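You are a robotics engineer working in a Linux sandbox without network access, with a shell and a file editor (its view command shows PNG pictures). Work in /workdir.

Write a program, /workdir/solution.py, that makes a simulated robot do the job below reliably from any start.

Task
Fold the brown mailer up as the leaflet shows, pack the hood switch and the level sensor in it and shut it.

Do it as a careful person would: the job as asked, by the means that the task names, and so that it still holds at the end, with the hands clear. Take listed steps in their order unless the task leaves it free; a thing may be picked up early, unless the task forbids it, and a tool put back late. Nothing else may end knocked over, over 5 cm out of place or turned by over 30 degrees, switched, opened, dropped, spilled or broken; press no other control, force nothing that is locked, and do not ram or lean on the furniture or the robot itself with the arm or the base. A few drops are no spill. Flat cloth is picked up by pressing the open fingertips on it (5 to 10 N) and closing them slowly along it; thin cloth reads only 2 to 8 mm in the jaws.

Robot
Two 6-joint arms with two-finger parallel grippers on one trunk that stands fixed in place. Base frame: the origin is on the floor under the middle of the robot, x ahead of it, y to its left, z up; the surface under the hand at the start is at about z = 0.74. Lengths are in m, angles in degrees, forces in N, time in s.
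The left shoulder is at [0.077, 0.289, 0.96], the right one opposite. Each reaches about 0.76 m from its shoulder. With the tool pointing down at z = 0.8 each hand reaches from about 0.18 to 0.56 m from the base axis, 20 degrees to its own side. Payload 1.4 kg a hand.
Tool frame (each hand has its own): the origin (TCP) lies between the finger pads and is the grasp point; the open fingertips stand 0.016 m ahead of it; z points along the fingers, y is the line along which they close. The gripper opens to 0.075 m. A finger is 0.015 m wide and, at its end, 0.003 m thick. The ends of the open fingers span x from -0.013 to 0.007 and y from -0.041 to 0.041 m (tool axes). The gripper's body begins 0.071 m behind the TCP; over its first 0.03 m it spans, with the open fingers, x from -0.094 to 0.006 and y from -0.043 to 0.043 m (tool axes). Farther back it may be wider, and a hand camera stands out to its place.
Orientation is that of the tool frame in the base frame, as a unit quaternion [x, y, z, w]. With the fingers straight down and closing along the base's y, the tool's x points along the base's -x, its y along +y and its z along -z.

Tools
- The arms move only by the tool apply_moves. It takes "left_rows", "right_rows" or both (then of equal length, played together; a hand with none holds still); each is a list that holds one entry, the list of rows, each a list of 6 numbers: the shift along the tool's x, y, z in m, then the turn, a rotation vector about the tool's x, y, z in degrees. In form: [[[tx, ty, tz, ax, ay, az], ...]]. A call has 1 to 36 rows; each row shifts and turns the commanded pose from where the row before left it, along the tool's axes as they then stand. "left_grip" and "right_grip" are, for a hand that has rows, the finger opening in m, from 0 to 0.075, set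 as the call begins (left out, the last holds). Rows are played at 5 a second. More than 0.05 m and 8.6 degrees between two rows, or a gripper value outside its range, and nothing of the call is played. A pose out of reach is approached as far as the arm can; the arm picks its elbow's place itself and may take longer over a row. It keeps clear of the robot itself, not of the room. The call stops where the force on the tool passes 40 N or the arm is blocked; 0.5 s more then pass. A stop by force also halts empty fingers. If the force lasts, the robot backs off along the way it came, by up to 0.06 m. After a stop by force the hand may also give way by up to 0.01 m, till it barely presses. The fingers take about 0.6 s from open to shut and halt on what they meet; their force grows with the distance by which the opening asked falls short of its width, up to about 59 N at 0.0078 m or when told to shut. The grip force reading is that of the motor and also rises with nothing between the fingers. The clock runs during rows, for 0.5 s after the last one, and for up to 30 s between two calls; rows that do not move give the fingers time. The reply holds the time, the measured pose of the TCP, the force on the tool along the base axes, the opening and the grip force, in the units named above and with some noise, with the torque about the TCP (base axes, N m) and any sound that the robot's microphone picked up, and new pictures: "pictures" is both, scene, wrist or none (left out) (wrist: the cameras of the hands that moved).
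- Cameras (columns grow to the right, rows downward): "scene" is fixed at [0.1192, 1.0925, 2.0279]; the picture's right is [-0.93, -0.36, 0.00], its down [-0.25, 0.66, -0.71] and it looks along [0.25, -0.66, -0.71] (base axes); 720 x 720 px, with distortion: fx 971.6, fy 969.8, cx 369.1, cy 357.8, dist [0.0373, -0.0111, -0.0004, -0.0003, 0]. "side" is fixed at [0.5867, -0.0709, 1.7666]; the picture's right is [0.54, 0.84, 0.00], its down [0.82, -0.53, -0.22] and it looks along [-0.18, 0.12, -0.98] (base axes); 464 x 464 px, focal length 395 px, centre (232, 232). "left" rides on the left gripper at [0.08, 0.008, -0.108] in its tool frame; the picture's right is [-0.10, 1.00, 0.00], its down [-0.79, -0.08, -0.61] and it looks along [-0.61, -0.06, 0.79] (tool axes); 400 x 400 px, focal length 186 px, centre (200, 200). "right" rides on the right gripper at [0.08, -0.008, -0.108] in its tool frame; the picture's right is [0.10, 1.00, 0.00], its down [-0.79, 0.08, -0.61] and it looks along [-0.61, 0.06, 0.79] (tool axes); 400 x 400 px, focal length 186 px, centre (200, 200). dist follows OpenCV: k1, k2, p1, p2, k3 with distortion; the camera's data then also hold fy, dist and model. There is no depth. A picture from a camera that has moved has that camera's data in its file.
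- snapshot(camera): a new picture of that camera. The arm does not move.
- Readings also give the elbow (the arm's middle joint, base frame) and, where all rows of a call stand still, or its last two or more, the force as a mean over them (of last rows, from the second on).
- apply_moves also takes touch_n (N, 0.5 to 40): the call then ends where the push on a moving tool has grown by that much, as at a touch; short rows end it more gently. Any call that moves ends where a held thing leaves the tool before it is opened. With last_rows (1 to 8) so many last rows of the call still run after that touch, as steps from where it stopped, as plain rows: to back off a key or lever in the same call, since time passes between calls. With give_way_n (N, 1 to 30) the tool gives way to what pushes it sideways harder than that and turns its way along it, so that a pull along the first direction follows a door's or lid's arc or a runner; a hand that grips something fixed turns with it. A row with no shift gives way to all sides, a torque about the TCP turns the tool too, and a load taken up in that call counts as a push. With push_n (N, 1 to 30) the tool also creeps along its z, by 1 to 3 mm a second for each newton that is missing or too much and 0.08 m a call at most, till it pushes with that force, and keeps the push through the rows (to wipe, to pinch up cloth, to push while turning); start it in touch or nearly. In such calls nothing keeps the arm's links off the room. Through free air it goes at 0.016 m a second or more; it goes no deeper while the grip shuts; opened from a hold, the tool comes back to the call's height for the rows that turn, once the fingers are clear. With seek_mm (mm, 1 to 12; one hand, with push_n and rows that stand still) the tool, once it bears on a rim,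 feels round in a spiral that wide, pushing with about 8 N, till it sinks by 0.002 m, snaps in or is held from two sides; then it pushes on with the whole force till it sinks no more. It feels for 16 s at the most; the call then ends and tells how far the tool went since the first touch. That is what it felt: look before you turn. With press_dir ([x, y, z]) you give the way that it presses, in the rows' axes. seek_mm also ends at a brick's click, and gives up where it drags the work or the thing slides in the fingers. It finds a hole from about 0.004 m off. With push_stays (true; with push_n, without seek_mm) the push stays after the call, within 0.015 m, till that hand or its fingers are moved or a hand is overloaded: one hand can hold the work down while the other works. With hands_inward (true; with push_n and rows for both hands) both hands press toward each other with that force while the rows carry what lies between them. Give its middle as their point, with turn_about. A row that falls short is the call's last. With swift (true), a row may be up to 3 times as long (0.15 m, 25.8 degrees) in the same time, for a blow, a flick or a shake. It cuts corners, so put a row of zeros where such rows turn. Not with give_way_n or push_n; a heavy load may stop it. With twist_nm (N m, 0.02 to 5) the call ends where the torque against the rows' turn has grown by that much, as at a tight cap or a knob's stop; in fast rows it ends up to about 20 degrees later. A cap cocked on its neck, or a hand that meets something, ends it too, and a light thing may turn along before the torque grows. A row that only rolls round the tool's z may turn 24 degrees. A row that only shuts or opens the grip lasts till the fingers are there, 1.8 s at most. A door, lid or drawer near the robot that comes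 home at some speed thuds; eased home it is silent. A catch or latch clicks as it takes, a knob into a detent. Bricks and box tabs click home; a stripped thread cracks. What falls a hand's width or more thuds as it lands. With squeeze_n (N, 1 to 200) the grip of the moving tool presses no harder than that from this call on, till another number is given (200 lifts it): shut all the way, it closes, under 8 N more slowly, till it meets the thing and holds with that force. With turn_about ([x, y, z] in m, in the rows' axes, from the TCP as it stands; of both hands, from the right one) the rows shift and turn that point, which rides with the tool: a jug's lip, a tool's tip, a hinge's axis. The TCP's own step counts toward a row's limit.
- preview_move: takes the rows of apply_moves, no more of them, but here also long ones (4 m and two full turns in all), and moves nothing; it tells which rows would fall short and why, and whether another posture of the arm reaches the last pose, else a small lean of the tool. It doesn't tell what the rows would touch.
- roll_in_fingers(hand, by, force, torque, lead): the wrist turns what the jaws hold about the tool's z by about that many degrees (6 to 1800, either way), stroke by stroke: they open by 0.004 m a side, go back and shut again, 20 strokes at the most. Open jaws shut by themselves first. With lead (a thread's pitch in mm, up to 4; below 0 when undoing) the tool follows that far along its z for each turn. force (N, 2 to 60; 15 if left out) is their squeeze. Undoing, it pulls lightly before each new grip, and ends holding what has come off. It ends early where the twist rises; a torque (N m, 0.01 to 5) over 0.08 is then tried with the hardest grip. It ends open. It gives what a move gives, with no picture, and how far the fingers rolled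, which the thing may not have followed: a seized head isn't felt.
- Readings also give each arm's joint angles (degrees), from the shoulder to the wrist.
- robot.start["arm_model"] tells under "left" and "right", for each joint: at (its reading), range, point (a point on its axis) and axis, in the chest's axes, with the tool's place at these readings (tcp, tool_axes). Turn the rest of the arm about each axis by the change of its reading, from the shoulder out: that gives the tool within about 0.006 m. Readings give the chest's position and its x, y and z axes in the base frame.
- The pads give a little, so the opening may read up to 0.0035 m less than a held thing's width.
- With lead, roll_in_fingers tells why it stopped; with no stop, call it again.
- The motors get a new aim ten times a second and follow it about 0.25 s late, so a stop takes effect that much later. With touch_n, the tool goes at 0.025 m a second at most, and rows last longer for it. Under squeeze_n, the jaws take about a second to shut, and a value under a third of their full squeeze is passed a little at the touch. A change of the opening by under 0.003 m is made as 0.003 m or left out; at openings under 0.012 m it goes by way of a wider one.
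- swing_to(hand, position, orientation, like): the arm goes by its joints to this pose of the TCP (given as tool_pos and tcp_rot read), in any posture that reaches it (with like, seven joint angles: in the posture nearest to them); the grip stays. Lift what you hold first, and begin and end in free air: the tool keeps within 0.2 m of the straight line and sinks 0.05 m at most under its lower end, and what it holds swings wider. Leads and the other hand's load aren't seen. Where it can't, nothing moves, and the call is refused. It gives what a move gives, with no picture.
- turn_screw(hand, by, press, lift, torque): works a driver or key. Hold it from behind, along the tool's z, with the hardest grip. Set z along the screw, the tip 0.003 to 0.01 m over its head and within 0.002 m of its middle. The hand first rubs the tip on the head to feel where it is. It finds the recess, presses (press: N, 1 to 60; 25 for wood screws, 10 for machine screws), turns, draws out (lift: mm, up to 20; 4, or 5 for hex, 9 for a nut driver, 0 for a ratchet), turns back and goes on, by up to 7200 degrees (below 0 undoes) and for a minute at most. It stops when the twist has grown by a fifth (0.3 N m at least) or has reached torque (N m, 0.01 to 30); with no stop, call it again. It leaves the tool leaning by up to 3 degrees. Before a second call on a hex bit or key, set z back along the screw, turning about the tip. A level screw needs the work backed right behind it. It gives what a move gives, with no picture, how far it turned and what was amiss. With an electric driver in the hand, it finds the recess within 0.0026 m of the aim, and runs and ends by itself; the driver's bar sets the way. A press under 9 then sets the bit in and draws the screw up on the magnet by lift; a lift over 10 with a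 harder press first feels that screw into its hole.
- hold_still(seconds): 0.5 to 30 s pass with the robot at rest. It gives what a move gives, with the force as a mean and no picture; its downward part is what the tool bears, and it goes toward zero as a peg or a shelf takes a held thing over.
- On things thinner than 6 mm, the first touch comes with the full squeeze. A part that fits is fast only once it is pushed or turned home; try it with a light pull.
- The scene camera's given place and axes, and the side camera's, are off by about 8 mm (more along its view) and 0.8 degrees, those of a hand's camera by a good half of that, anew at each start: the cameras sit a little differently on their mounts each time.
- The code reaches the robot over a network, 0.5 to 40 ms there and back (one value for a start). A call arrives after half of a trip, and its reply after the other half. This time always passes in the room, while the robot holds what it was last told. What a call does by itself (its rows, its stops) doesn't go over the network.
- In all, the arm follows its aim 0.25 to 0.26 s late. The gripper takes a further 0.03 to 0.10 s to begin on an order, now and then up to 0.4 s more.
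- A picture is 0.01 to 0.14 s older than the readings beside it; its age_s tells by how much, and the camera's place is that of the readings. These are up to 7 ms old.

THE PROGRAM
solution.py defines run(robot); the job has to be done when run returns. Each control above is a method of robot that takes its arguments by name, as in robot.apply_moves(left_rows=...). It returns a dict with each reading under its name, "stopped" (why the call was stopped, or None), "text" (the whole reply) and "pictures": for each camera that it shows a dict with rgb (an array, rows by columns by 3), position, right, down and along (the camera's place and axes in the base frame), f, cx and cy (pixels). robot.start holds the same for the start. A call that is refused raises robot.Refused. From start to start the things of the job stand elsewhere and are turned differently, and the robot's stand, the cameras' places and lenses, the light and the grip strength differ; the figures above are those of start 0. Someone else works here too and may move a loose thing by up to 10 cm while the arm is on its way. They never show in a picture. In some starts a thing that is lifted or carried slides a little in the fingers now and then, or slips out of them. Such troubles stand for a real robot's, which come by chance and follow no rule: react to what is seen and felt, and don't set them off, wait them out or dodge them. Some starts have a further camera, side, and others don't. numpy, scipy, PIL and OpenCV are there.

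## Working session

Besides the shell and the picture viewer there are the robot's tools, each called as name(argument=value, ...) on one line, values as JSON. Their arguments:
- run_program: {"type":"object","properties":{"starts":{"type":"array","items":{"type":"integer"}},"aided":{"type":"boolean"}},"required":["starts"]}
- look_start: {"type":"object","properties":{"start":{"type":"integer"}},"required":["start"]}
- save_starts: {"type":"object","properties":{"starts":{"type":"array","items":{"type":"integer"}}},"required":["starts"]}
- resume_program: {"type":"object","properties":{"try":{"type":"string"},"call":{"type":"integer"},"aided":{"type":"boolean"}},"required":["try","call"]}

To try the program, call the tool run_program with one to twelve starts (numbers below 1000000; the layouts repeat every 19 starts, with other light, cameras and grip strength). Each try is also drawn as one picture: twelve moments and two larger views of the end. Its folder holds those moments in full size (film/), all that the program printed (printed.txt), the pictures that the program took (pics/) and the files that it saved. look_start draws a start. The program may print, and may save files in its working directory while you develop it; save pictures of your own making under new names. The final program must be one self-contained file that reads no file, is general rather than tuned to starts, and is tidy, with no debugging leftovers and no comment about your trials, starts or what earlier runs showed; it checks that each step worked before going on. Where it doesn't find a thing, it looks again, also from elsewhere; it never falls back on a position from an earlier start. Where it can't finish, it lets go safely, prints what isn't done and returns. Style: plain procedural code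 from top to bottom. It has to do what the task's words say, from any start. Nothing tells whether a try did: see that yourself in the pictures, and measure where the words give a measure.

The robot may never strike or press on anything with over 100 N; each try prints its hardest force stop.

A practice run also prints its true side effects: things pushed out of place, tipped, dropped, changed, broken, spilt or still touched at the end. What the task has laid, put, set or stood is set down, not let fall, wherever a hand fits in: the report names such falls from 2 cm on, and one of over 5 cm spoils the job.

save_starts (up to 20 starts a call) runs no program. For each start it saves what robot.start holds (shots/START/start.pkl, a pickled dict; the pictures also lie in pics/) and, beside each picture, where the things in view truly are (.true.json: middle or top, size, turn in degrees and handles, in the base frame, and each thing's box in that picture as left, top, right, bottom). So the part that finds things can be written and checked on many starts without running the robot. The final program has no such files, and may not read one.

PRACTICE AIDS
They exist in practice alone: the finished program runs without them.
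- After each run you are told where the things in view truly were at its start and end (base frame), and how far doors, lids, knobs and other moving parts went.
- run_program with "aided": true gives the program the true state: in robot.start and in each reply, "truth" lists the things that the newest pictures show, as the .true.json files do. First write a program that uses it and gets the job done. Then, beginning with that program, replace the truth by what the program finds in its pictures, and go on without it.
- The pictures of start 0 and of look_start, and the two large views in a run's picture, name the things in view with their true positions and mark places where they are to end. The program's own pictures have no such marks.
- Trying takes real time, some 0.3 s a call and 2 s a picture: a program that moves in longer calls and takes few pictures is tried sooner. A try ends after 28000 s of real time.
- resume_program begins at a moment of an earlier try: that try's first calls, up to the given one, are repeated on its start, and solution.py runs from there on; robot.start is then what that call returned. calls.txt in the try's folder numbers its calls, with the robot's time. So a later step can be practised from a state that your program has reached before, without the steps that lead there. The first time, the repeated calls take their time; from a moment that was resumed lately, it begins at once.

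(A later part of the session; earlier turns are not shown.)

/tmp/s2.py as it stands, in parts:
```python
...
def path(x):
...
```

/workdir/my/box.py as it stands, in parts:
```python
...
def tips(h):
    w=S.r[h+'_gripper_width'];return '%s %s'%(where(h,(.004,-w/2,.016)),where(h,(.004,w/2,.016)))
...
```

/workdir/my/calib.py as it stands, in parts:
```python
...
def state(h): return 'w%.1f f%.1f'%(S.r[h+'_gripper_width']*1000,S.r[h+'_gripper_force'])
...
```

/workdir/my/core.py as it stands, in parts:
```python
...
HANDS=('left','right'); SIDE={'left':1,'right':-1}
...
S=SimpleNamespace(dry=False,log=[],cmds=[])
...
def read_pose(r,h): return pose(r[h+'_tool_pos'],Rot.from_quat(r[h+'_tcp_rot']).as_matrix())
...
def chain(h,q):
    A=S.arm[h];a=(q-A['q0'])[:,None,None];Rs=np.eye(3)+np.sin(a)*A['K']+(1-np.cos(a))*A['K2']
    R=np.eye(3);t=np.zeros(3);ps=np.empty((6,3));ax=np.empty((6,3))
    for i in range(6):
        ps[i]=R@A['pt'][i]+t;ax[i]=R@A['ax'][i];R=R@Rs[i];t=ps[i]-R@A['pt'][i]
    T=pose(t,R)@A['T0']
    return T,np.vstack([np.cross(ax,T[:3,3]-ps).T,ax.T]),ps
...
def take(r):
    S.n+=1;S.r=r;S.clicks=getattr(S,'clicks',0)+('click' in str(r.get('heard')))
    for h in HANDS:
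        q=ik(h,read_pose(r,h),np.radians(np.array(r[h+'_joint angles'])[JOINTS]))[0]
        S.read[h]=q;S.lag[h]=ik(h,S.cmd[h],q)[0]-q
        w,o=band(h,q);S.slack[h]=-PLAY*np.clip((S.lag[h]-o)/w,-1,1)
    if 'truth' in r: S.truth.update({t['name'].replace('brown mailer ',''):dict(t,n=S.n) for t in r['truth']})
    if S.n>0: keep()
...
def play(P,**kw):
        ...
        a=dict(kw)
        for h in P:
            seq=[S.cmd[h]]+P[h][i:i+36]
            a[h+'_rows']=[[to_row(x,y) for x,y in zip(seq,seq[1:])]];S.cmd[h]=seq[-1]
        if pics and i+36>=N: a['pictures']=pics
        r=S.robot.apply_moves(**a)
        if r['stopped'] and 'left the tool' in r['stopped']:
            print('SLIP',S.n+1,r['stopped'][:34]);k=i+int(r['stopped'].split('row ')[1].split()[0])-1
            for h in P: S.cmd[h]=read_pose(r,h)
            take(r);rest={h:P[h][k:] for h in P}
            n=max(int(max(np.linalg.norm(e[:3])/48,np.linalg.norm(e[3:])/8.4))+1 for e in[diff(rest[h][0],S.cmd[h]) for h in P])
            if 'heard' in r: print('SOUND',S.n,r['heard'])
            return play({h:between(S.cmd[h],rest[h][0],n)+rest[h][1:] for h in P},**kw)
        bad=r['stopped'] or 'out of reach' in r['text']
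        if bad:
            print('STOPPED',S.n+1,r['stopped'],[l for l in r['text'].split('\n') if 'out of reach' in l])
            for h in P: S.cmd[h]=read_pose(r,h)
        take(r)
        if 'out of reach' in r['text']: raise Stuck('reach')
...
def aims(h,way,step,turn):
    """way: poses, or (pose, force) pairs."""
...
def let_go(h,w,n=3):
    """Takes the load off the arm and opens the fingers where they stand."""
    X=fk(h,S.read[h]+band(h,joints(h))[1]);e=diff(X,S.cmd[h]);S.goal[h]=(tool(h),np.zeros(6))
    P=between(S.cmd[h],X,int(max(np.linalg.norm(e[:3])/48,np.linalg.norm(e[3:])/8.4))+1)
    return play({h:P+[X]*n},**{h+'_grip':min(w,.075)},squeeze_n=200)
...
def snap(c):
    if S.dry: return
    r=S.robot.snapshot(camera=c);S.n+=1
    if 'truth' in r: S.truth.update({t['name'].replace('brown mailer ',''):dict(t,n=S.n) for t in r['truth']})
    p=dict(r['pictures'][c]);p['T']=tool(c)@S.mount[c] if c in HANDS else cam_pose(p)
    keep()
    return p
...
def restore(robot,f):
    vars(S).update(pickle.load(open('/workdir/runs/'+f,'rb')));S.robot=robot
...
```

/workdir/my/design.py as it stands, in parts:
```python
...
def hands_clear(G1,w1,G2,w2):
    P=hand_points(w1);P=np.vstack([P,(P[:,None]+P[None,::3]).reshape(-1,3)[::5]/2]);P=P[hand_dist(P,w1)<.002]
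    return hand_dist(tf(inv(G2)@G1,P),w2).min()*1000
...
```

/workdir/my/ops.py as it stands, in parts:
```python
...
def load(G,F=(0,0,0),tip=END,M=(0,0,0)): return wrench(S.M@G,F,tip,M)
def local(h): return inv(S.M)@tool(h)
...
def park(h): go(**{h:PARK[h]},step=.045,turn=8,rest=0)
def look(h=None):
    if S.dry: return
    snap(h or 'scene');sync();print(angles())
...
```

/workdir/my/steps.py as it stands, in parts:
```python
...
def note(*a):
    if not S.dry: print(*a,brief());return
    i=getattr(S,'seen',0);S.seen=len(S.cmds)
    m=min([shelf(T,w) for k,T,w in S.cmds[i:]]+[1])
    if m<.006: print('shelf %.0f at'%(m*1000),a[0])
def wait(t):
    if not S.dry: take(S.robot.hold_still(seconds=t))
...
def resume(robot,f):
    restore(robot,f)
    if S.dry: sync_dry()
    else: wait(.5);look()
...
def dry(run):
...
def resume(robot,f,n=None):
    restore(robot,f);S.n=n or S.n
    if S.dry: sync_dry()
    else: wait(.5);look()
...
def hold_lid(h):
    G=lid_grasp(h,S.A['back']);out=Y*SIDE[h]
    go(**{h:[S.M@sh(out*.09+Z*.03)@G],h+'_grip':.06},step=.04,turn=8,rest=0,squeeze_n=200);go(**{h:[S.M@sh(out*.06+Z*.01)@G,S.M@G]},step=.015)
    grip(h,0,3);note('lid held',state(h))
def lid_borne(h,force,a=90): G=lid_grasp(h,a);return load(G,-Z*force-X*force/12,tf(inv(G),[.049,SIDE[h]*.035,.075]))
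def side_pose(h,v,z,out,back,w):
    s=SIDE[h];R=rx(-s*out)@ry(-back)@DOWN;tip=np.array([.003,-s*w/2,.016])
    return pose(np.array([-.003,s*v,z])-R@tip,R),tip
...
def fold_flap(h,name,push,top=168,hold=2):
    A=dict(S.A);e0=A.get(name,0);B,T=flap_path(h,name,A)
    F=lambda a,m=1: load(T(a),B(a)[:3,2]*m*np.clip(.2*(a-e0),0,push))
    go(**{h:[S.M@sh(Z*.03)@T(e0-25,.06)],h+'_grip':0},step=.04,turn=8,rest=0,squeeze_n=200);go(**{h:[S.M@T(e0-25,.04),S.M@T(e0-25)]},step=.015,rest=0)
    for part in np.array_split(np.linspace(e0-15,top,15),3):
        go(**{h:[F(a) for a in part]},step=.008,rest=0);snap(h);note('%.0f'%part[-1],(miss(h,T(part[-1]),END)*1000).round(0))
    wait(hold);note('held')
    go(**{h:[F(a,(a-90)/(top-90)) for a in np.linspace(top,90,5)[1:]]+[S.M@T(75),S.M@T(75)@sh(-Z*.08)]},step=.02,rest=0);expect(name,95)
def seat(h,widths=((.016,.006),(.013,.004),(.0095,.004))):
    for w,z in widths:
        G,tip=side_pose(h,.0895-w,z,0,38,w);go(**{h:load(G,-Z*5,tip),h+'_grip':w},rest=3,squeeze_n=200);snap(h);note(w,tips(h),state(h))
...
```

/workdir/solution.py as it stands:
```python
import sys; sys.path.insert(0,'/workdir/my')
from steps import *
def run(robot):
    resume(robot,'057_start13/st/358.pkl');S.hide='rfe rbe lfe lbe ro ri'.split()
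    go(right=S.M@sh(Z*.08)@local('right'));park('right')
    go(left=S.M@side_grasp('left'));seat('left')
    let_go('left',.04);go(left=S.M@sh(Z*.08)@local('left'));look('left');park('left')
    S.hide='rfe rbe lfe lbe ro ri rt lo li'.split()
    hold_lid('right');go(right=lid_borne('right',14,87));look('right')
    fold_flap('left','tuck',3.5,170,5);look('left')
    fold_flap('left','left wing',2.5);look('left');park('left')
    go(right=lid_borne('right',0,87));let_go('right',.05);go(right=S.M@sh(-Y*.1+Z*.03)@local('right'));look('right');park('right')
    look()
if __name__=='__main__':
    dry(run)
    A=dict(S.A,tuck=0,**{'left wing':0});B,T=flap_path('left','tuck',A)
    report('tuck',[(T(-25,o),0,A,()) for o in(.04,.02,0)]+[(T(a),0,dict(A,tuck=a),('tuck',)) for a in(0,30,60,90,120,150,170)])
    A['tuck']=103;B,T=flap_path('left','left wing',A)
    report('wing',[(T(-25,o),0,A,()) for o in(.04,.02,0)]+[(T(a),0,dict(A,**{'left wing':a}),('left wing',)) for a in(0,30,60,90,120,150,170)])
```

```bash
cd /workdir; python - <<'E'
import sys;sys.path.insert(0,'my')
from steps import *
S.dry=True;restore(None,'058_start13/st/360.pkl')
for h in HANDS:
    q=ik(h,S.cmd[h],S.read[h])[0];print(h,np.degrees(q).round(),(chain(h,q)[2]*1000).round().tolist(),S.cmd[h][:3,3],S.cmd[h][:3,2],np.degrees(S.off[h]))
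a=aims('right',[S.M@sh(Z*.08)@local('right')],.025,6)[0];q=ik('right',a,S.read['right'])[0];print((chain('right',q)[2]*1000).round().tolist(),a[:3,3],a[:3,2])
print(hands_clear(S.cmd['left'],.009,a,.04),hands_clear(S.cmd['left'],.009,S.cmd['right'],.04))
E
cat >> my/steps.py <<'E'
def leave_side(h):
    G=local(h);go(**{h:[S.M@sh(Z*.055)@G,S.M@side_pose(h,.11,.1,20,30,0)[0]]},rest=0,step=.03)
E
sed -i "s/go(right=S.M@sh(Z\*.08)@local('right'));park('right')/go(left=S.M@side_grasp('left'));leave_side('right');park('right')/; s/go(left=S.M@sh(Z\*.08)@local('left'))/leave_side('left')/" solution.py; python solution.py
```

```text
left [ 40.  35. 130.   2. 111.  29.] [[60.0, 300.0, 919.0], [75.0, 287.0, 960.0], [190.0, 191.0, 1178.0], [284.0, 113.0, 957.0], [326.0, 78.0, 893.0], [310.0, 108.0, 853.0]] [0.3219 0.1344 0.7174] [ 0.394   0.1451 -0.9076] [-0.8461  0.3577 -0.1656  0.4015 -2.1091  1.3576]
right [ 42.  33. 124.  -6. 112.  37.] [[60.0, -300.0, 919.0], [75.0, -287.0, 960.0], [181.0, -192.0, 1183.0], [293.0, -91.0, 981.0], [346.0, -44.0, 935.0], [341.0, -67.0, 888.0]] [ 0.3826 -0.0637  0.7557] [ 0.5885  0.0147 -0.8083] [-0.3483 -0.1326  0.3134  0.082   1.0094 -1.4615]
[[60.0, -300.0, 919.0], [75.0, -287.0, 960.0], [159.0, -212.0, 1199.0], [293.0, -93.0, 1021.0], [347.0, -44.0, 980.0], [344.0, -65.0, 931.0]] [ 0.3909 -0.0574  0.8011] [ 0.6212  0.0426 -0.7825]
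74.4291079297321 73.91156647984675
left margins [134.  67.  30.  15.  35.  50.] shelf 26
right margins [132.  79.  46.  24.  24.  26.] shelf 65
hands 42 (row 2/229) wrists 151
tuck clear 14:t 8:t 6:t 20:l 16:l 21:l 21:l 17:l 11:l 4:l low 102
wing clear 16:lw 12:lw 9:lw 20:l 21:l 19:l 14:l 14:l 8:l 1:l low 93
```

```bash
cd /workdir; sed -i "s/go(\*\*{h:\[S.M@sh(Z\*.055)@G,S.M@side_pose(h,.11,.1,20,30,0)\[0\]\]}/go(**{h:[S.M@side_pose(h,.088,.02,10,38,0)[0],S.M@side_pose(h,.088,.065,15,38,0)[0],S.M@side_pose(h,.12,.1,20,30,0)[0]]}/" my/steps.py; sed -i "s/go(left=S.M@side_grasp('left'));leave_side('right')/leave_side('right')/" solution.py; python solution.py
```

```text
left margins [134.  67.  30.  15.  35.  50.] shelf 26
right margins [135.  79.  41.  24.  24.  26.] shelf 61
hands 78 (row 108/221) wrists 428
tuck clear 14:t 8:t 6:t 20:l 16:l 21:l 21:l 17:l 11:l 4:l low 102
wing clear 16:lw 12:lw 9:lw 20:l 21:l 19:l 14:l 14:l 8:l 1:l low 93
```

resume_program(try="runs/057_start13", call=358, aided=true)

```text
start 13: the program crashed; ended at 552 s after 15 calls; force stops 0; side effects: none; picture: runs/059_start13/film.png
truly, at the start (base frame, m): brown mailer middle [0.34, -0.037, 0.741], turned -93.0 degrees; hood switch middle [0.396, 0.359, 0.748], turned -58.0 degrees; brown mailer inside top [0.344, -0.037, 0.743], turned -93.0 degrees; level sensor middle [0.442, -0.24, 0.748], turned -94.0 degrees; brown mailer right wall top middle [0.332, -0.184, 0.741], turned to -0.0 degrees (shut 90.0, open 0.0); brown mailer right outer wall middle [0.334, -0.153, 0.741], turned to -0.0 degrees (shut 90.0, open 0.0); brown mailer right inner wall middle [0.331, -0.214, 0.741], turned to -0.0 degrees (shut 90.0, open 0.0); brown mailer right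 back ear middle [0.409, -0.147, 0.741], turned to 0.0 degrees (shut 90.0, open 0.0); brown mailer right front ear middle [0.259, -0.139, 0.741], turned to -0.0 degrees (shut 90.0, open 0.0); brown mailer right lid wing middle [0.486, -0.142, 0.741], turned to 0.0 degrees (shut 90.0, open 0.0); brown mailer back wall middle [0.417, -0.041, 0.741], turned to -0.0 degrees (shut 90.0, open 0.0); brown mailer left front ear middle [0.271, 0.073, 0.741], turned to -0.0 degrees (shut 90.0, open 0.0); brown mailer front wall middle [0.264, -0.033, 0.741], turned to 0.0 degrees (shut 90.0, open 0.0); brown mailer left outer wall middle [0.346, 0.079, 0.741], turned to -0.0 degrees (shut 90.0, open 0.0); brown mailer left wall top middle [0.348, 0.11, 0.741], turned to -0.0 degrees (shut 90.0, open 0.0); brown mailer left inner wall middle [0.349, 0.139, 0.741], turned to -0.0 degrees (shut 90.0, open 0.0)
truly, at the end (base frame, m): brown mailer middle [0.456, -0.025, 0.741], turned -79.0 degrees; hood switch middle [0.396, 0.359, 0.748], turned -58.0 degrees; level sensor middle [0.362, -0.448, 0.748], turned -95.0 degrees; brown mailer left wall top middle [0.432, 0.095, 0.788], turned to 38.5 degrees (shut 90.0, open 0.0); brown mailer left inner wall middle [0.437, 0.071, 0.801], turned to 69.8 degrees (shut 90.0, open 0.0); brown mailer right wall top middle [0.472, -0.108, 0.797], turned to 81.4 degrees (shut 90.0, open 0.0); brown mailer left lid wing middle [0.498, 0.08, 0.844], turned to -27.6 degrees (shut 90.0, open 0.0); brown mailer left outer wall middle [0.435, 0.079, 0.763], turned to 51.8 degrees (shut 90.0, open 0.0); brown mailer right outer wall middle [0.473, -0.111, 0.769], turned to 89.5 degrees (shut 90.0, open 0.0); brown mailer right lid wing middle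 [0.526, -0.11, 0.844], turned to -1.3 degrees (shut 90.0, open 0.0); brown mailer right inner wall middle [0.471, -0.105, 0.771], turned to 97.7 degrees (shut 90.0, open 0.0); brown mailer left front ear middle [0.411, 0.054, 0.768], turned to 89.0 degrees (shut 90.0, open 0.0); brown mailer left back ear middle [0.467, 0.065, 0.768], turned to 89.0 degrees (shut 90.0, open 0.0); brown mailer right back ear middle [0.5, -0.103, 0.768], turned to 89.4 degrees (shut 90.0, open 0.0); brown mailer front wall middle [0.407, -0.034, 0.769], turned to 88.1 degrees (shut 90.0, open 0.0); brown mailer tuck flap middle [0.509, -0.014, 0.915], turned to -0.0 degrees (shut 90.0, open 0.0)
truly, parts that move: brown mailer right wall top turns from 90 (shut) to 0 (open) degrees: -0 at the start, -0 to 81.4 on the way, 81.4 at the end; brown mailer right outer wall turns from 90 (shut) to 0 (open) degrees: -0 at the start, -0 to 89.5 on the way, 89.5 at the end; brown mailer right inner wall turns from 90 (shut) to 0 (open) degrees: -0 at the start, -0 to 97.8 on the way, 97.7 at the end; brown mailer right back ear turns from 90 (shut) to 0 (open) degrees: 0 at the start, 0 to 89.4 on the way, 89.4 at the end; brown mailer right front ear turns from 90 (shut) to 0 (open) degrees: -0 at the start, -0 to 89.4 on the way, 89.4 at the end; brown mailer right lid wing turns from 90 (shut) to 0 (open) degrees: 0 at the start, -1.4 to 0 on the way, -1.3 at the end; brown mailer back wall turns from 90 (shut) to 0 (open) degrees: -0 at the start, -0 to 88.4 on the way, 88.4 at the end; brown mailer left front ear turns from 90 (shut) to 0 (open) degrees: -0 at the start, -0 to 89.8 on the way, 89 at the end
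#360 M[401, 7, 742],-90.0,t0 F=86 B=87 lfe=90 rfe=89 lbe=90? rbe=89? lo=90 lt=64 li=115 ro=90 rt=81 ri=98 lid=-1? lw=-28 rw=-1
0.016 [45.5 48.6 66.4] [45.1 64.3 64.6] w15.8 f2.2 12 F=88 B=88 lo=89 lt=59 li=110 rt=81 lid=-1 lw=-28 rw=-1?
0.013 [44.8 51.8 62.5] [44.5 62.9 61.3] w11.2 f2.5 13 F=88 B=88 lo=90 lt=61 li=115 rt=81 lid=-1 lw=-28 rw=-1?
0.0095 [44.7 53.9 62.7] [44.3 66.8 61.3] w13.0 f2.0 18 F=88 B=88 lo=90 lt=60 li=113 rt=81 lid=-0 lw=-28 rw=-1?
#372 M[456, -25, 741],-79.0,t0 F=88 B=88 lfe=89 rfe=89 lbe=90? rbe=89? lo=52 lt=38 li=70 ro=90? rt=81 ri=98 lw=-28 rw=-1
Traceback (most recent call last):
  File "solution.py", line 9, in run
    hold_lid('right');go(right=lid_borne('right',14,87));look('right')
    ~~~~~~~~^^^^^^^^^
  File "/workdir/my/steps.py", line 148, in hold_lid
    go(**{h:[S.M@sh(out*.09+Z*.03)@G],h+'_grip':.06},step=.04,turn=8,rest=0,squeeze_n=200);go(**{h:[S.M@sh(out*.06+Z*.01)@G,S.M@G]},step=.015)
    ~~^^^^^^^^^^^^^^^^^^^^^^^^^^^^^^^^^^^^^^^^^^^^^^^^^^^^^^^^^^^^^^^^^^^^^^^^^^^^^^^^^^^^
  File "/workdir/my/core.py", line 140, in go
    P={h:aims(h,t if isinstance(t,list) else [t],step,turn) for h,t in(('left',left),('right',right)) if t is not None}
         ~~~~^^^^^^^^^^^^^^^^^^^^^^^^^^^^^^^^^^^^^^^^^^^^^^
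  File "/workdir/my/core.py", line 130, in aims
    if err>1e-3: raise Stuck('IK %s %.4f %s'%(h,err,np.degrees(b).round()))
                 ^^^^^^^^^^^^^^^^^^^^^^^^^^^^^^^^^^^^^^^^^^^^^^^^^^^^^^^^^^
core.Stuck: IK right 0.0581 [  -2.   83.   10.   88.   29. -116.]
```

```bash
cd /workdir; python - <<'E'
s=open('my/core.py').read()
s=s.replace("""            for h in P: S.cmd[h]=read_pose(r,h)
            take(r);rest={h:P[h][k:] for h in P}
""","""            rest={h:P[h][k:] if h in P else [S.cmd[h]] for h in HANDS};P=rest
            for h in P: S.cmd[h]=read_pose(r,h)
            take(r)
""")
s=s.replace("""            for h in P: S.cmd[h]=read_pose(r,h)
        take(r)
        if 'out""","""            for h in (HANDS if r['stopped'] else P): S.cmd[h]=read_pose(r,h)
        take(r)
        if 'out""")
open('my/core.py','w').write(s)
s=open('solution.py').read()
s=s.replace("    leave_side('right')","    S.cmd['left']=read_pose(pickle.load(open('/workdir/runs/057_start13/st/349.pkl','rb'))['r'],'left');S.goal.pop('left')\n    leave_side('right')")
open('solution.py','w').write(s)
E
python solution.py
```

```text
left margins [134.  67.  30.  15.  35.  50.] shelf 49
right margins [135.  79.  41.  24.  24.  26.] shelf 61
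hands 78 (row 103/216) wrists 428
tuck clear 14:t 8:t 6:t 20:l 16:l 21:l 21:l 17:l 11:l 4:l low 102
wing clear 16:lw 12:lw 9:lw 20:l 21:l 19:l 14:l 14:l 8:l 1:l low 93
```

resume_program(try="runs/057_start13", call=358, aided=true)

```text
start 13: the program crashed; ended at 556 s after 21 calls; force stops 0; side effects: returns box left side is still touched; returns box left inner is still touched; returns box front is still touched; picture: runs/060_start13/film.png
truly, at the start (base frame, m): brown mailer middle [0.34, -0.037, 0.741], turned -93.0 degrees; hood switch middle [0.396, 0.359, 0.748], turned -58.0 degrees; brown mailer inside top [0.344, -0.037, 0.743], turned -93.0 degrees; level sensor middle [0.442, -0.24, 0.748], turned -94.0 degrees; brown mailer right wall top middle [0.332, -0.184, 0.741], turned to -0.0 degrees (shut 90.0, open 0.0); brown mailer right outer wall middle [0.334, -0.153, 0.741], turned to -0.0 degrees (shut 90.0, open 0.0); brown mailer right inner wall middle [0.331, -0.214, 0.741], turned to -0.0 degrees (shut 90.0, open 0.0); brown mailer right back ear middle [0.409, -0.147, 0.741], turned to 0.0 degrees (shut 90.0, open 0.0); brown mailer right front ear middle [0.259, -0.139, 0.741], turned to -0.0 degrees (shut 90.0, open 0.0); brown mailer right lid wing middle [0.486, -0.142, 0.741], turned to 0.0 degrees (shut 90.0, open 0.0); brown mailer back wall middle [0.417, -0.041, 0.741], turned to -0.0 degrees (shut 90.0, open 0.0); brown mailer left front ear middle [0.271, 0.073, 0.741], turned to -0.0 degrees (shut 90.0, open 0.0); brown mailer front wall middle [0.264, -0.033, 0.741], turned to 0.0 degrees (shut 90.0, open 0.0); brown mailer left outer wall middle [0.346, 0.079, 0.741], turned to -0.0 degrees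 (shut 90.0, open 0.0); brown mailer left wall top middle [0.348, 0.11, 0.741], turned to -0.0 degrees (shut 90.0, open 0.0); brown mailer left inner wall middle [0.349, 0.139, 0.741], turned to -0.0 degrees (shut 90.0, open 0.0)
truly, at the end (base frame, m): brown mailer middle [0.291, 0.294, 0.903], turned -92.0 degrees; hood switch middle [0.396, 0.359, 0.748], turned -58.0 degrees; level sensor middle [0.362, -0.448, 0.748], turned -95.0 degrees; brown mailer left inner wall middle [0.32, 0.361, 0.937], turned to 95.3 degrees (shut 90.0, open 0.0); brown mailer left outer wall middle [0.313, 0.382, 0.93], turned to 86.1 degrees (shut 90.0, open 0.0); brown mailer left front ear middle [0.291, 0.377, 0.949], turned to 89.0 degrees (shut 90.0, open 0.0); brown mailer left wall top middle [0.333, 0.379, 0.952], turned to 49.3 degrees (shut 90.0, open 0.0); brown mailer front wall middle [0.273, 0.291, 0.957], turned to 88.1 degrees (shut 90.0, open 0.0); brown mailer back wall middle [0.346, 0.293, 0.89], turned to 88.4 degrees (shut 90.0, open 0.0); brown mailer left lid wing middle [0.409, 0.381, 0.943], turned to -27.7 degrees (shut 90.0, open 0.0); brown mailer lid middle [0.399, 0.287, 0.942], turned to -0.7 degrees (shut 90.0, open 0.0); brown mailer right inner wall middle [0.307, 0.211, 0.919], turned to 97.7 degrees (shut 90.0, open 0.0); brown mailer right outer wall middle [0.306, 0.204, 0.917], turned to 89.5 degrees (shut 90.0, open 0.0); brown mailer right wall top middle [0.325, 0.205, 0.938], turned to 81.4 degrees (shut 90.0, open 0.0); brown mailer tuck flap middle [0.449, 0.281, 0.992], turned to -0.0 degrees (shut 90.0, open 0.0); brown mailer right lid wing middle [0.395, 0.19, 0.935], turned to -1.4 degrees (shut 90.0, open 0.0)
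truly, parts that move: brown mailer right wall top turns from 90 (shut) to 0 (open) degrees: -0 at the start, -0 to 81.4 on the way, 81.4 at the end; brown mailer right outer wall turns from 90 (shut) to 0 (open) degrees: -0 at the start, -0 to 89.5 on the way, 89.5 at the end; brown mailer right inner wall turns from 90 (shut) to 0 (open) degrees: -0 at the start, -0 to 97.8 on the way, 97.7 at the end; brown mailer right back ear turns from 90 (shut) to 0 (open) degrees: 0 at the start, 0 to 0 on the way, 0 at the end; brown mailer right front ear turns from 90 (shut) to 0 (open) degrees: -0 at the start, -0 to 89.4 on the way, 89.4 at the end; brown mailer right lid wing turns from 90 (shut) to 0 (open) degrees: 0 at the start, -1.4 to 0 on the way, -1.4 at the end; brown mailer back wall turns from 90 (shut) to 0 (open) degrees: -0 at the start, -0 to 88.4 on the way, 88.4 at the end; brown mailer left front ear turns from 90 (shut) to 0 (open) degrees: -0 at the start, -0 to 89.8 on the way, 89 at the end
#360 M[401, 7, 742],-90.0,t0 F=86 B=87 lfe=90 rfe=89 lbe=90? rbe=89? lo=90 lt=64 li=115 ro=90 rt=81 ri=98 lid=-1? lw=-28 rw=-1
0.016 [-7.2 75.5  2.7] [-7.2 91.   2.8] w15.5 f0.1 0 F=88 B=88 lo=90 lt=62 li=111 rt=81 lid=-1 lw=-28 rw=-1?
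0.013 [-6.5 78.3  2.8] [-6.5 89.5  2.9] w11.2 f3.6 0 F=88 B=88 lo=90 lt=63 li=114 rt=81 lid=-1 lw=-28 rw=-1?
SLIP 368 stopped in row 3 (left hand): the 
0.0095 [-5.1 79.6  3.1] [-5.1 89.7  3.1] w10.1 f2.5 0 F=88 B=88 lo=90 lt=64 li=115 rt=81 lid=-1 lw=-28 rw=-1?
#373 M[404, 61, 855],-90.0,t19 F=88 B=88 lfe=89 rfe=89 lbe=90? rbe=89? lo=86 lt=49 li=95 ro=90 rt=81 ri=98 lid=-1 lw=-28 rw=-1?
lid held w0.0 f42.2 43 F=88 B=88 lt=49 lid=-1 lw=-28 rw=-1?
#379 M[291, 294, 903],-92.0,t43 F=88 B=88 lfe=89 rfe=89? lbe=90? rbe=89? lo=86 lt=49 li=95 ro=90 rt=81? ri=98 lid=-1 lw=-28 rw=-1
Traceback (most recent call last):
  File "solution.py", line 11, in run
    fold_flap('left','tuck',3.5,170,5);look('left')
    ~~~~~~~~~^^^^^^^^^^^^^^^^^^^^^^^^^
  File "/workdir/my/steps.py", line 204, in fold_flap
    go(**{h:[S.M@sh(Z*.03)@T(e0-25,.06)],h+'_grip':0},step=.04,turn=8,rest=0,squeeze_n=200);go(**{h:[S.M@T(e0-25,.04),S.M@T(e0-25)]},step=.015,rest=0)
    ~~^^^^^^^^^^^^^^^^^^^^^^^^^^^^^^^^^^^^^^^^^^^^^^^^^^^^^^^^^^^^^^^^^^^^^^^^^^^^^^^^^^^^^
  File "/workdir/my/core.py", line 141, in go
    P={h:aims(h,t if isinstance(t,list) else [t],step,turn) for h,t in(('left',left),('right',right)) if t is not None}
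         ~~~~^^^^^^^^^^^^^^^^^^^^^^^^^^^^^^^^^^^^^^^^^^^^^^
  File "/workdir/my/core.py", line 131, in aims
    if err>1e-3: raise Stuck('IK %s %.4f %s'%(h,err,np.degrees(b).round()))
                 ^^^^^^^^^^^^^^^^^^^^^^^^^^^^^^^^^^^^^^^^^^^^^^^^^^^^^^^^^^
core.Stuck: IK left 0.0037 [-26.  30.  78.  88.  56. -72.]
```

```bash
cd /workdir; tail -14 runs/060_start13/calls.txt | tr '\n' ';'; cat >> my/steps.py <<'E'
def flatten_top(h):
    s=SIDE[h]
    def F(p,out,w,f=(0,0)): G,tip=side_pose(h,*p,out,38,w);return load(G,np.array([0,s*f[0],f[1]]),tip)
    def rep(t): snap(h);note(t,tips(h),state(h))
    go(**{h:[F((.05,.015),0,.042),F((.05,.055),0,.042)],h+'_grip':.042},step=.012);rep('open')
    go(**{h:[F((.068,.068),25,.028)],h+'_grip':.028},step=.012)
    go(**{h:[F((.081,.066),40,.012,(-2,0))],h+'_grip':.012},step=.012);rep('over')
    for f in(8,16,24): go(**{h:F((.081,.059),40,.012,(-3,-f))},rest=5);rep(f)
    wait(4)
    go(**{h:[F((.081,.059),40,.012,(-2,0)),F((.081,.066),40,.012,(-1,0))]});rep('up')
    go(**{h:[F((.05,.06),0,.042)],h+'_grip':.042},step=.012)
    go(**{h:[F((.05,.03),0,.042)]},step=.012);rep('in')
    seat(h,((.028,.024),(.02,.016),(.016,.012),(.013,.008),(.0095,.004)))
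def leave_lid(h,a=88):
    go(**{h:lid_borne(h,0,a)});let_go(h,.05);go(**{h:S.M@sh(Y*SIDE[h]*.1+Z*.03)@local(h)})
E
cat > solution.py <<'E'
import sys; sys.path.insert(0,'/workdir/my')
from steps import *
def run(robot):
    resume(robot,'060_start13/st/370.pkl');S.hide='rfe rbe lfe lbe ro ri rt lw rw'.split();S.clicks=0
    hold_lid('right');go(right=lid_borne('right',14,88));look('right')
    flatten_top('left')
    if not S.clicks and not S.dry: return
    let_go('left',.04);leave_side('left');look('left')
    S.hide='rfe rbe lfe lbe ro ri rt lo li'.split()
    fold_flap('left','tuck',3.5,170,5);look('left')
    fold_flap('left','left wing',2.5);look('left');park('left')
    leave_lid('right');look('right');park('right')
    look()
if __name__=='__main__':
    dry(run)
E
python solution.py
```

```text
366 539.2 s apply_moves;367 539.2 s snapshot;368 540.5 s apply_moves;369 541.9 s apply_moves;370 541.9 s snapshot;371 543.3 s apply_moves;372 545.0 s apply_moves;373 545.0 s snapshot;374 546.9 s apply_moves;375 550.7 s apply_moves;376 553.0 s apply_moves;377 554.5 s apply_moves;378 556.2 s apply_moves;379 556.2 s snapshot;shelf 5 at 16
shelf -13 at 24
shelf -3 at up
left margins [132.  68.  27.  17.  34.  50.] shelf -13
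right margins [136.  80.  57.  24.  24.  26.] shelf 88
hands 73 (row 5/247) wrists 335
```

```bash
cd /workdir; sed -i "s/G,tip=side_pose(h,\*p,out,38,w);return load(G,np.array(\[0,s\*f\[0\]/G,tip=side_pose(h,*p,out,38-out*.3,w);return load(G,np.array([0,s*f[0]/" my/steps.py; python solution.py
```

```text
left margins [132.  68.  29.  17.  34.  50.] shelf 25
right margins [136.  80.  57.  24.  24.  26.] shelf 88
hands 73 (row 5/247) wrists 335
```

resume_program(try="runs/060_start13", call=370, aided=true)

```text
start 13: the program ran to its end; ended at 585 s after 36 calls; force stops 0; side effects: returns box is still touched; returns box lid is still touched; returns box right dust is still touched; returns box left side is still touched; returns box left inner is still touched; returns box front is still touched; picture: runs/061_start13/film.png
truly, at the start (base frame, m): brown mailer middle [0.34, -0.037, 0.741], turned -93.0 degrees; hood switch middle [0.396, 0.359, 0.748], turned -58.0 degrees; brown mailer inside top [0.344, -0.037, 0.743], turned -93.0 degrees; level sensor middle [0.442, -0.24, 0.748], turned -94.0 degrees; brown mailer right wall top middle [0.332, -0.184, 0.741], turned to -0.0 degrees (shut 90.0, open 0.0); brown mailer right outer wall middle [0.334, -0.153, 0.741], turned to -0.0 degrees (shut 90.0, open 0.0); brown mailer right inner wall middle [0.331, -0.214, 0.741], turned to -0.0 degrees (shut 90.0, open 0.0); brown mailer right back ear middle [0.409, -0.147, 0.741], turned to 0.0 degrees (shut 90.0, open 0.0); brown mailer right front ear middle [0.259, -0.139, 0.741], turned to -0.0 degrees (shut 90.0, open 0.0); brown mailer right lid wing middle [0.486, -0.142, 0.741], turned to 0.0 degrees (shut 90.0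, open 0.0); brown mailer back wall middle [0.417, -0.041, 0.741], turned to -0.0 degrees (shut 90.0, open 0.0); brown mailer left front ear middle [0.271, 0.073, 0.741], turned to -0.0 degrees (shut 90.0, open 0.0); brown mailer front wall middle [0.264, -0.033, 0.741], turned to 0.0 degrees (shut 90.0, open 0.0); brown mailer left outer wall middle [0.346, 0.079, 0.741], turned to -0.0 degrees (shut 90.0, open 0.0); brown mailer left wall top middle [0.348, 0.11, 0.741], turned to -0.0 degrees (shut 90.0, open 0.0); brown mailer left inner wall middle [0.349, 0.139, 0.741], turned to -0.0 degrees (shut 90.0, open 0.0)
truly, at the end (base frame, m): brown mailer middle [0.393, 0.005, 0.741], turned -91.0 degrees; hood switch middle [0.396, 0.359, 0.748], turned -58.0 degrees; brown mailer inside top [0.397, 0.005, 0.743], turned -91.0 degrees; level sensor middle [0.362, -0.448, 0.748], turned -95.0 degrees; brown mailer left outer wall middle [0.394, 0.093, 0.769], turned to 90.5 degrees (shut 90.0, open 0.0); brown mailer left front ear middle [0.365, 0.09, 0.768], turned to 89.9 degrees (shut 90.0, open 0.0); brown mailer left inner wall middle [0.394, 0.087, 0.773], turned to 121.9 degrees (shut 90.0, open 0.0); brown mailer right lid wing middle [0.445, -0.093, 0.844], turned to -0.1 degrees (shut 90.0, open 0.0); brown mailer left wall top middle [0.394, 0.09, 0.798], turned to 57.6 degrees (shut 90.0, open 0.0); brown mailer right wall top middle [0.391, -0.08, 0.797], turned to 81.5 degrees (shut 90.0, open 0.0); brown mailer right inner wall middle [0.391, -0.076, 0.771], turned to 97.7 degrees (shut 90.0, open 0.0); brown mailer right outer wall middle [0.391, -0.084, 0.769], turned to 89.5 degrees (shut 90.0, open 0.0); brown mailer lid middle [0.447, 0.004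, 0.844], turned to -3.0 degrees (shut 90.0, open 0.0); brown mailer front wall middle [0.343, 0.006, 0.769], turned to 88.3 degrees (shut 90.0, open 0.0); brown mailer back wall middle [0.442, 0.004, 0.769], turned to 88.5 degrees (shut 90.0, open 0.0); brown mailer left lid wing middle [0.457, 0.099, 0.843], turned to -27.7 degrees (shut 90.0, open 0.0)
truly, parts that move: brown mailer right wall top turns from 90 (shut) to 0 (open) degrees: -0 at the start, -0 to 81.5 on the way, 81.5 at the end; brown mailer right outer wall turns from 90 (shut) to 0 (open) degrees: -0 at the start, -0 to 89.5 on the way, 89.5 at the end; brown mailer right inner wall turns from 90 (shut) to 0 (open) degrees: -0 at the start, -0 to 97.8 on the way, 97.7 at the end; brown mailer right back ear turns from 90 (shut) to 0 (open) degrees: 0 at the start, 0 to 0 on the way, 0 at the end; brown mailer right front ear turns from 90 (shut) to 0 (open) degrees: -0 at the start, -0 to 89.4 on the way, 89.4 at the end; brown mailer right lid wing turns from 90 (shut) to 0 (open) degrees: 0 at the start, -1.4 to 0.6 on the way, -0.1 at the end; brown mailer back wall turns from 90 (shut) to 0 (open) degrees: -0 at the start, -0 to 90 on the way, 88.5 at the end; brown mailer left front ear turns from 90 (shut) to 0 (open) degrees: -0 at the start, -0 to 90 on the way, 89.9 at the end
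#372 M[396, 6, 741],-90.0,t0 F=88 B=88 lfe=90 rfe=89 lbe=90? rbe=89? lo=90 lt=64 li=115 ro=90 rt=81 ri=98 lid=-1 lw=-28 rw=-1?
lid held w2.2 f53.8 0 F=88 B=89 lo=90 lt=64 li=115 lid=-1
#377 M[396, 6, 741],-91.0,t0 F=88 B=89 lfe=90 rfe=89? lbe=90? rbe=89? lo=90 lt=64 li=115 ro=90 rt=82 ri=98 lid=-2 lw=-28 rw=-1
open [-7.1 51.6 51.3] [-7.5 93.7 51.8] w42.1 f0.2 4 F=88 B=90 lo=86 lt=43 li=78 lid=1
SLIP 381 stopped in row 4 (left hand): the 
over [-3.7 84.1 62.3] [-3.9 92.9 55. ] w11.5 f8.1 4 F=88 B=90 lo=85 lt=32 li=107
8 [-8.  79.1 58. ] [-8.  87.9 50.5] w11.5 f9.2 0 F=88 B=88 lo=90 lt=27 li=109 lid=-2
16 [-9.2 80.7 54.8] [-9.3 89.3 47.6] w11.2 f45.8 0 F=88 B=88 lo=90 lt=31 li=129 lid=-2
24 [-10.5  84.2  52.7] [-10.9  94.3  44.6] w13.0 f13.9 0 F=88 B=88 lo=86 lt=32 li=109 lid=-2
up [-7.4 82.2 59.2] [-7.6 91.7 51.5] w12.2 f8.7 2 F=88 B=89 lo=86 lt=23 li=117 lid=-2
in [-4.8 51.  30. ] [-4.8 93.5 30.4] w42.5 f0.8 1 F=88 B=89 lo=86 lt=40 li=99 lid=-2
0.028 [-16.5  68.1  10.9] [-16.3  95.5  11.4] w27.4 f0.2 0 F=88 B=88 lo=90 lt=49 li=117 lid=-3
0.02 [-13.4  72.3   6.1] [-13.1  91.7   6.4] w19.4 f0.3 0 F=88 B=88 lo=90 lt=50 li=121 lid=-3
0.016 [-12.   75.4   5.1] [-11.9  91.2   5.3] w15.8 f0.8 0 F=88 B=88 lo=90 lt=51 li=123 lid=-3
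0.013 [-10.5  76.2   3.3] [-10.4  89.5   3.3] w13.3 f2.7 0 F=88 B=88 lo=90 lt=52 li=122 lid=-3
SLIP 404 stopped in row 4 (left hand): the 
0.0095 [-8.8 80.9  2.9] [-8.8 89.2  2.9] w8.3 f48.4 0 F=88 B=88 lo=90 lt=58 li=122 lid=-3
```

```bash
cd /workdir; ls; ls my; wc -l my/*.py; cat solution.py
```

```text
my
pics
runs
shots
solution.py
start0
__pycache__
a.png
an1.py
an2.py
an3.py
an4.py
an5.py
an6.py
an7.py
an8.py
avg.npy
b.png
blank.py
box.py
cal.pkl
calib.py
cam.py
core.py
design.py
feas.py
geo1.py
lib.py
mont.py
ops.py
plot.py
steps.py
top.py
ws.py
   24 my/an1.py
   16 my/an2.py
   28 my/an3.py
   15 my/an4.py
   18 my/an5.py
   32 my/an6.py
   25 my/an7.py
    7 my/an8.py
   71 my/blank.py
  114 my/box.py
   64 my/calib.py
   21 my/cam.py
  164 my/core.py
   53 my/design.py
   41 my/feas.py
   16 my/geo1.py
  128 my/lib.py
   12 my/mont.py
  115 my/ops.py
   19 my/plot.py
  235 my/steps.py
   15 my/top.py
    9 my/ws.py
 1242 total
import sys; sys.path.insert(0,'/workdir/my')
from steps import *
def run(robot):
    resume(robot,'060_start13/st/370.pkl');S.hide='rfe rbe lfe lbe ro ri rt lw rw'.split();S.clicks=0
    hold_lid('right');go(right=lid_borne('right',14,88));look('right')
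    flatten_top('left')
    if not S.clicks and not S.dry: return
    let_go('left',.04);leave_side('left');look('left')
    S.hide='rfe rbe lfe lbe ro ri rt lo li'.split()
    fold_flap('left','tuck',3.5,170,5);look('left')
    fold_flap('left','left wing',2.5);look('left');park('left')
    leave_lid('right');look('right');park('right')
    look()
if __name__=='__main__':
    dry(run)
```

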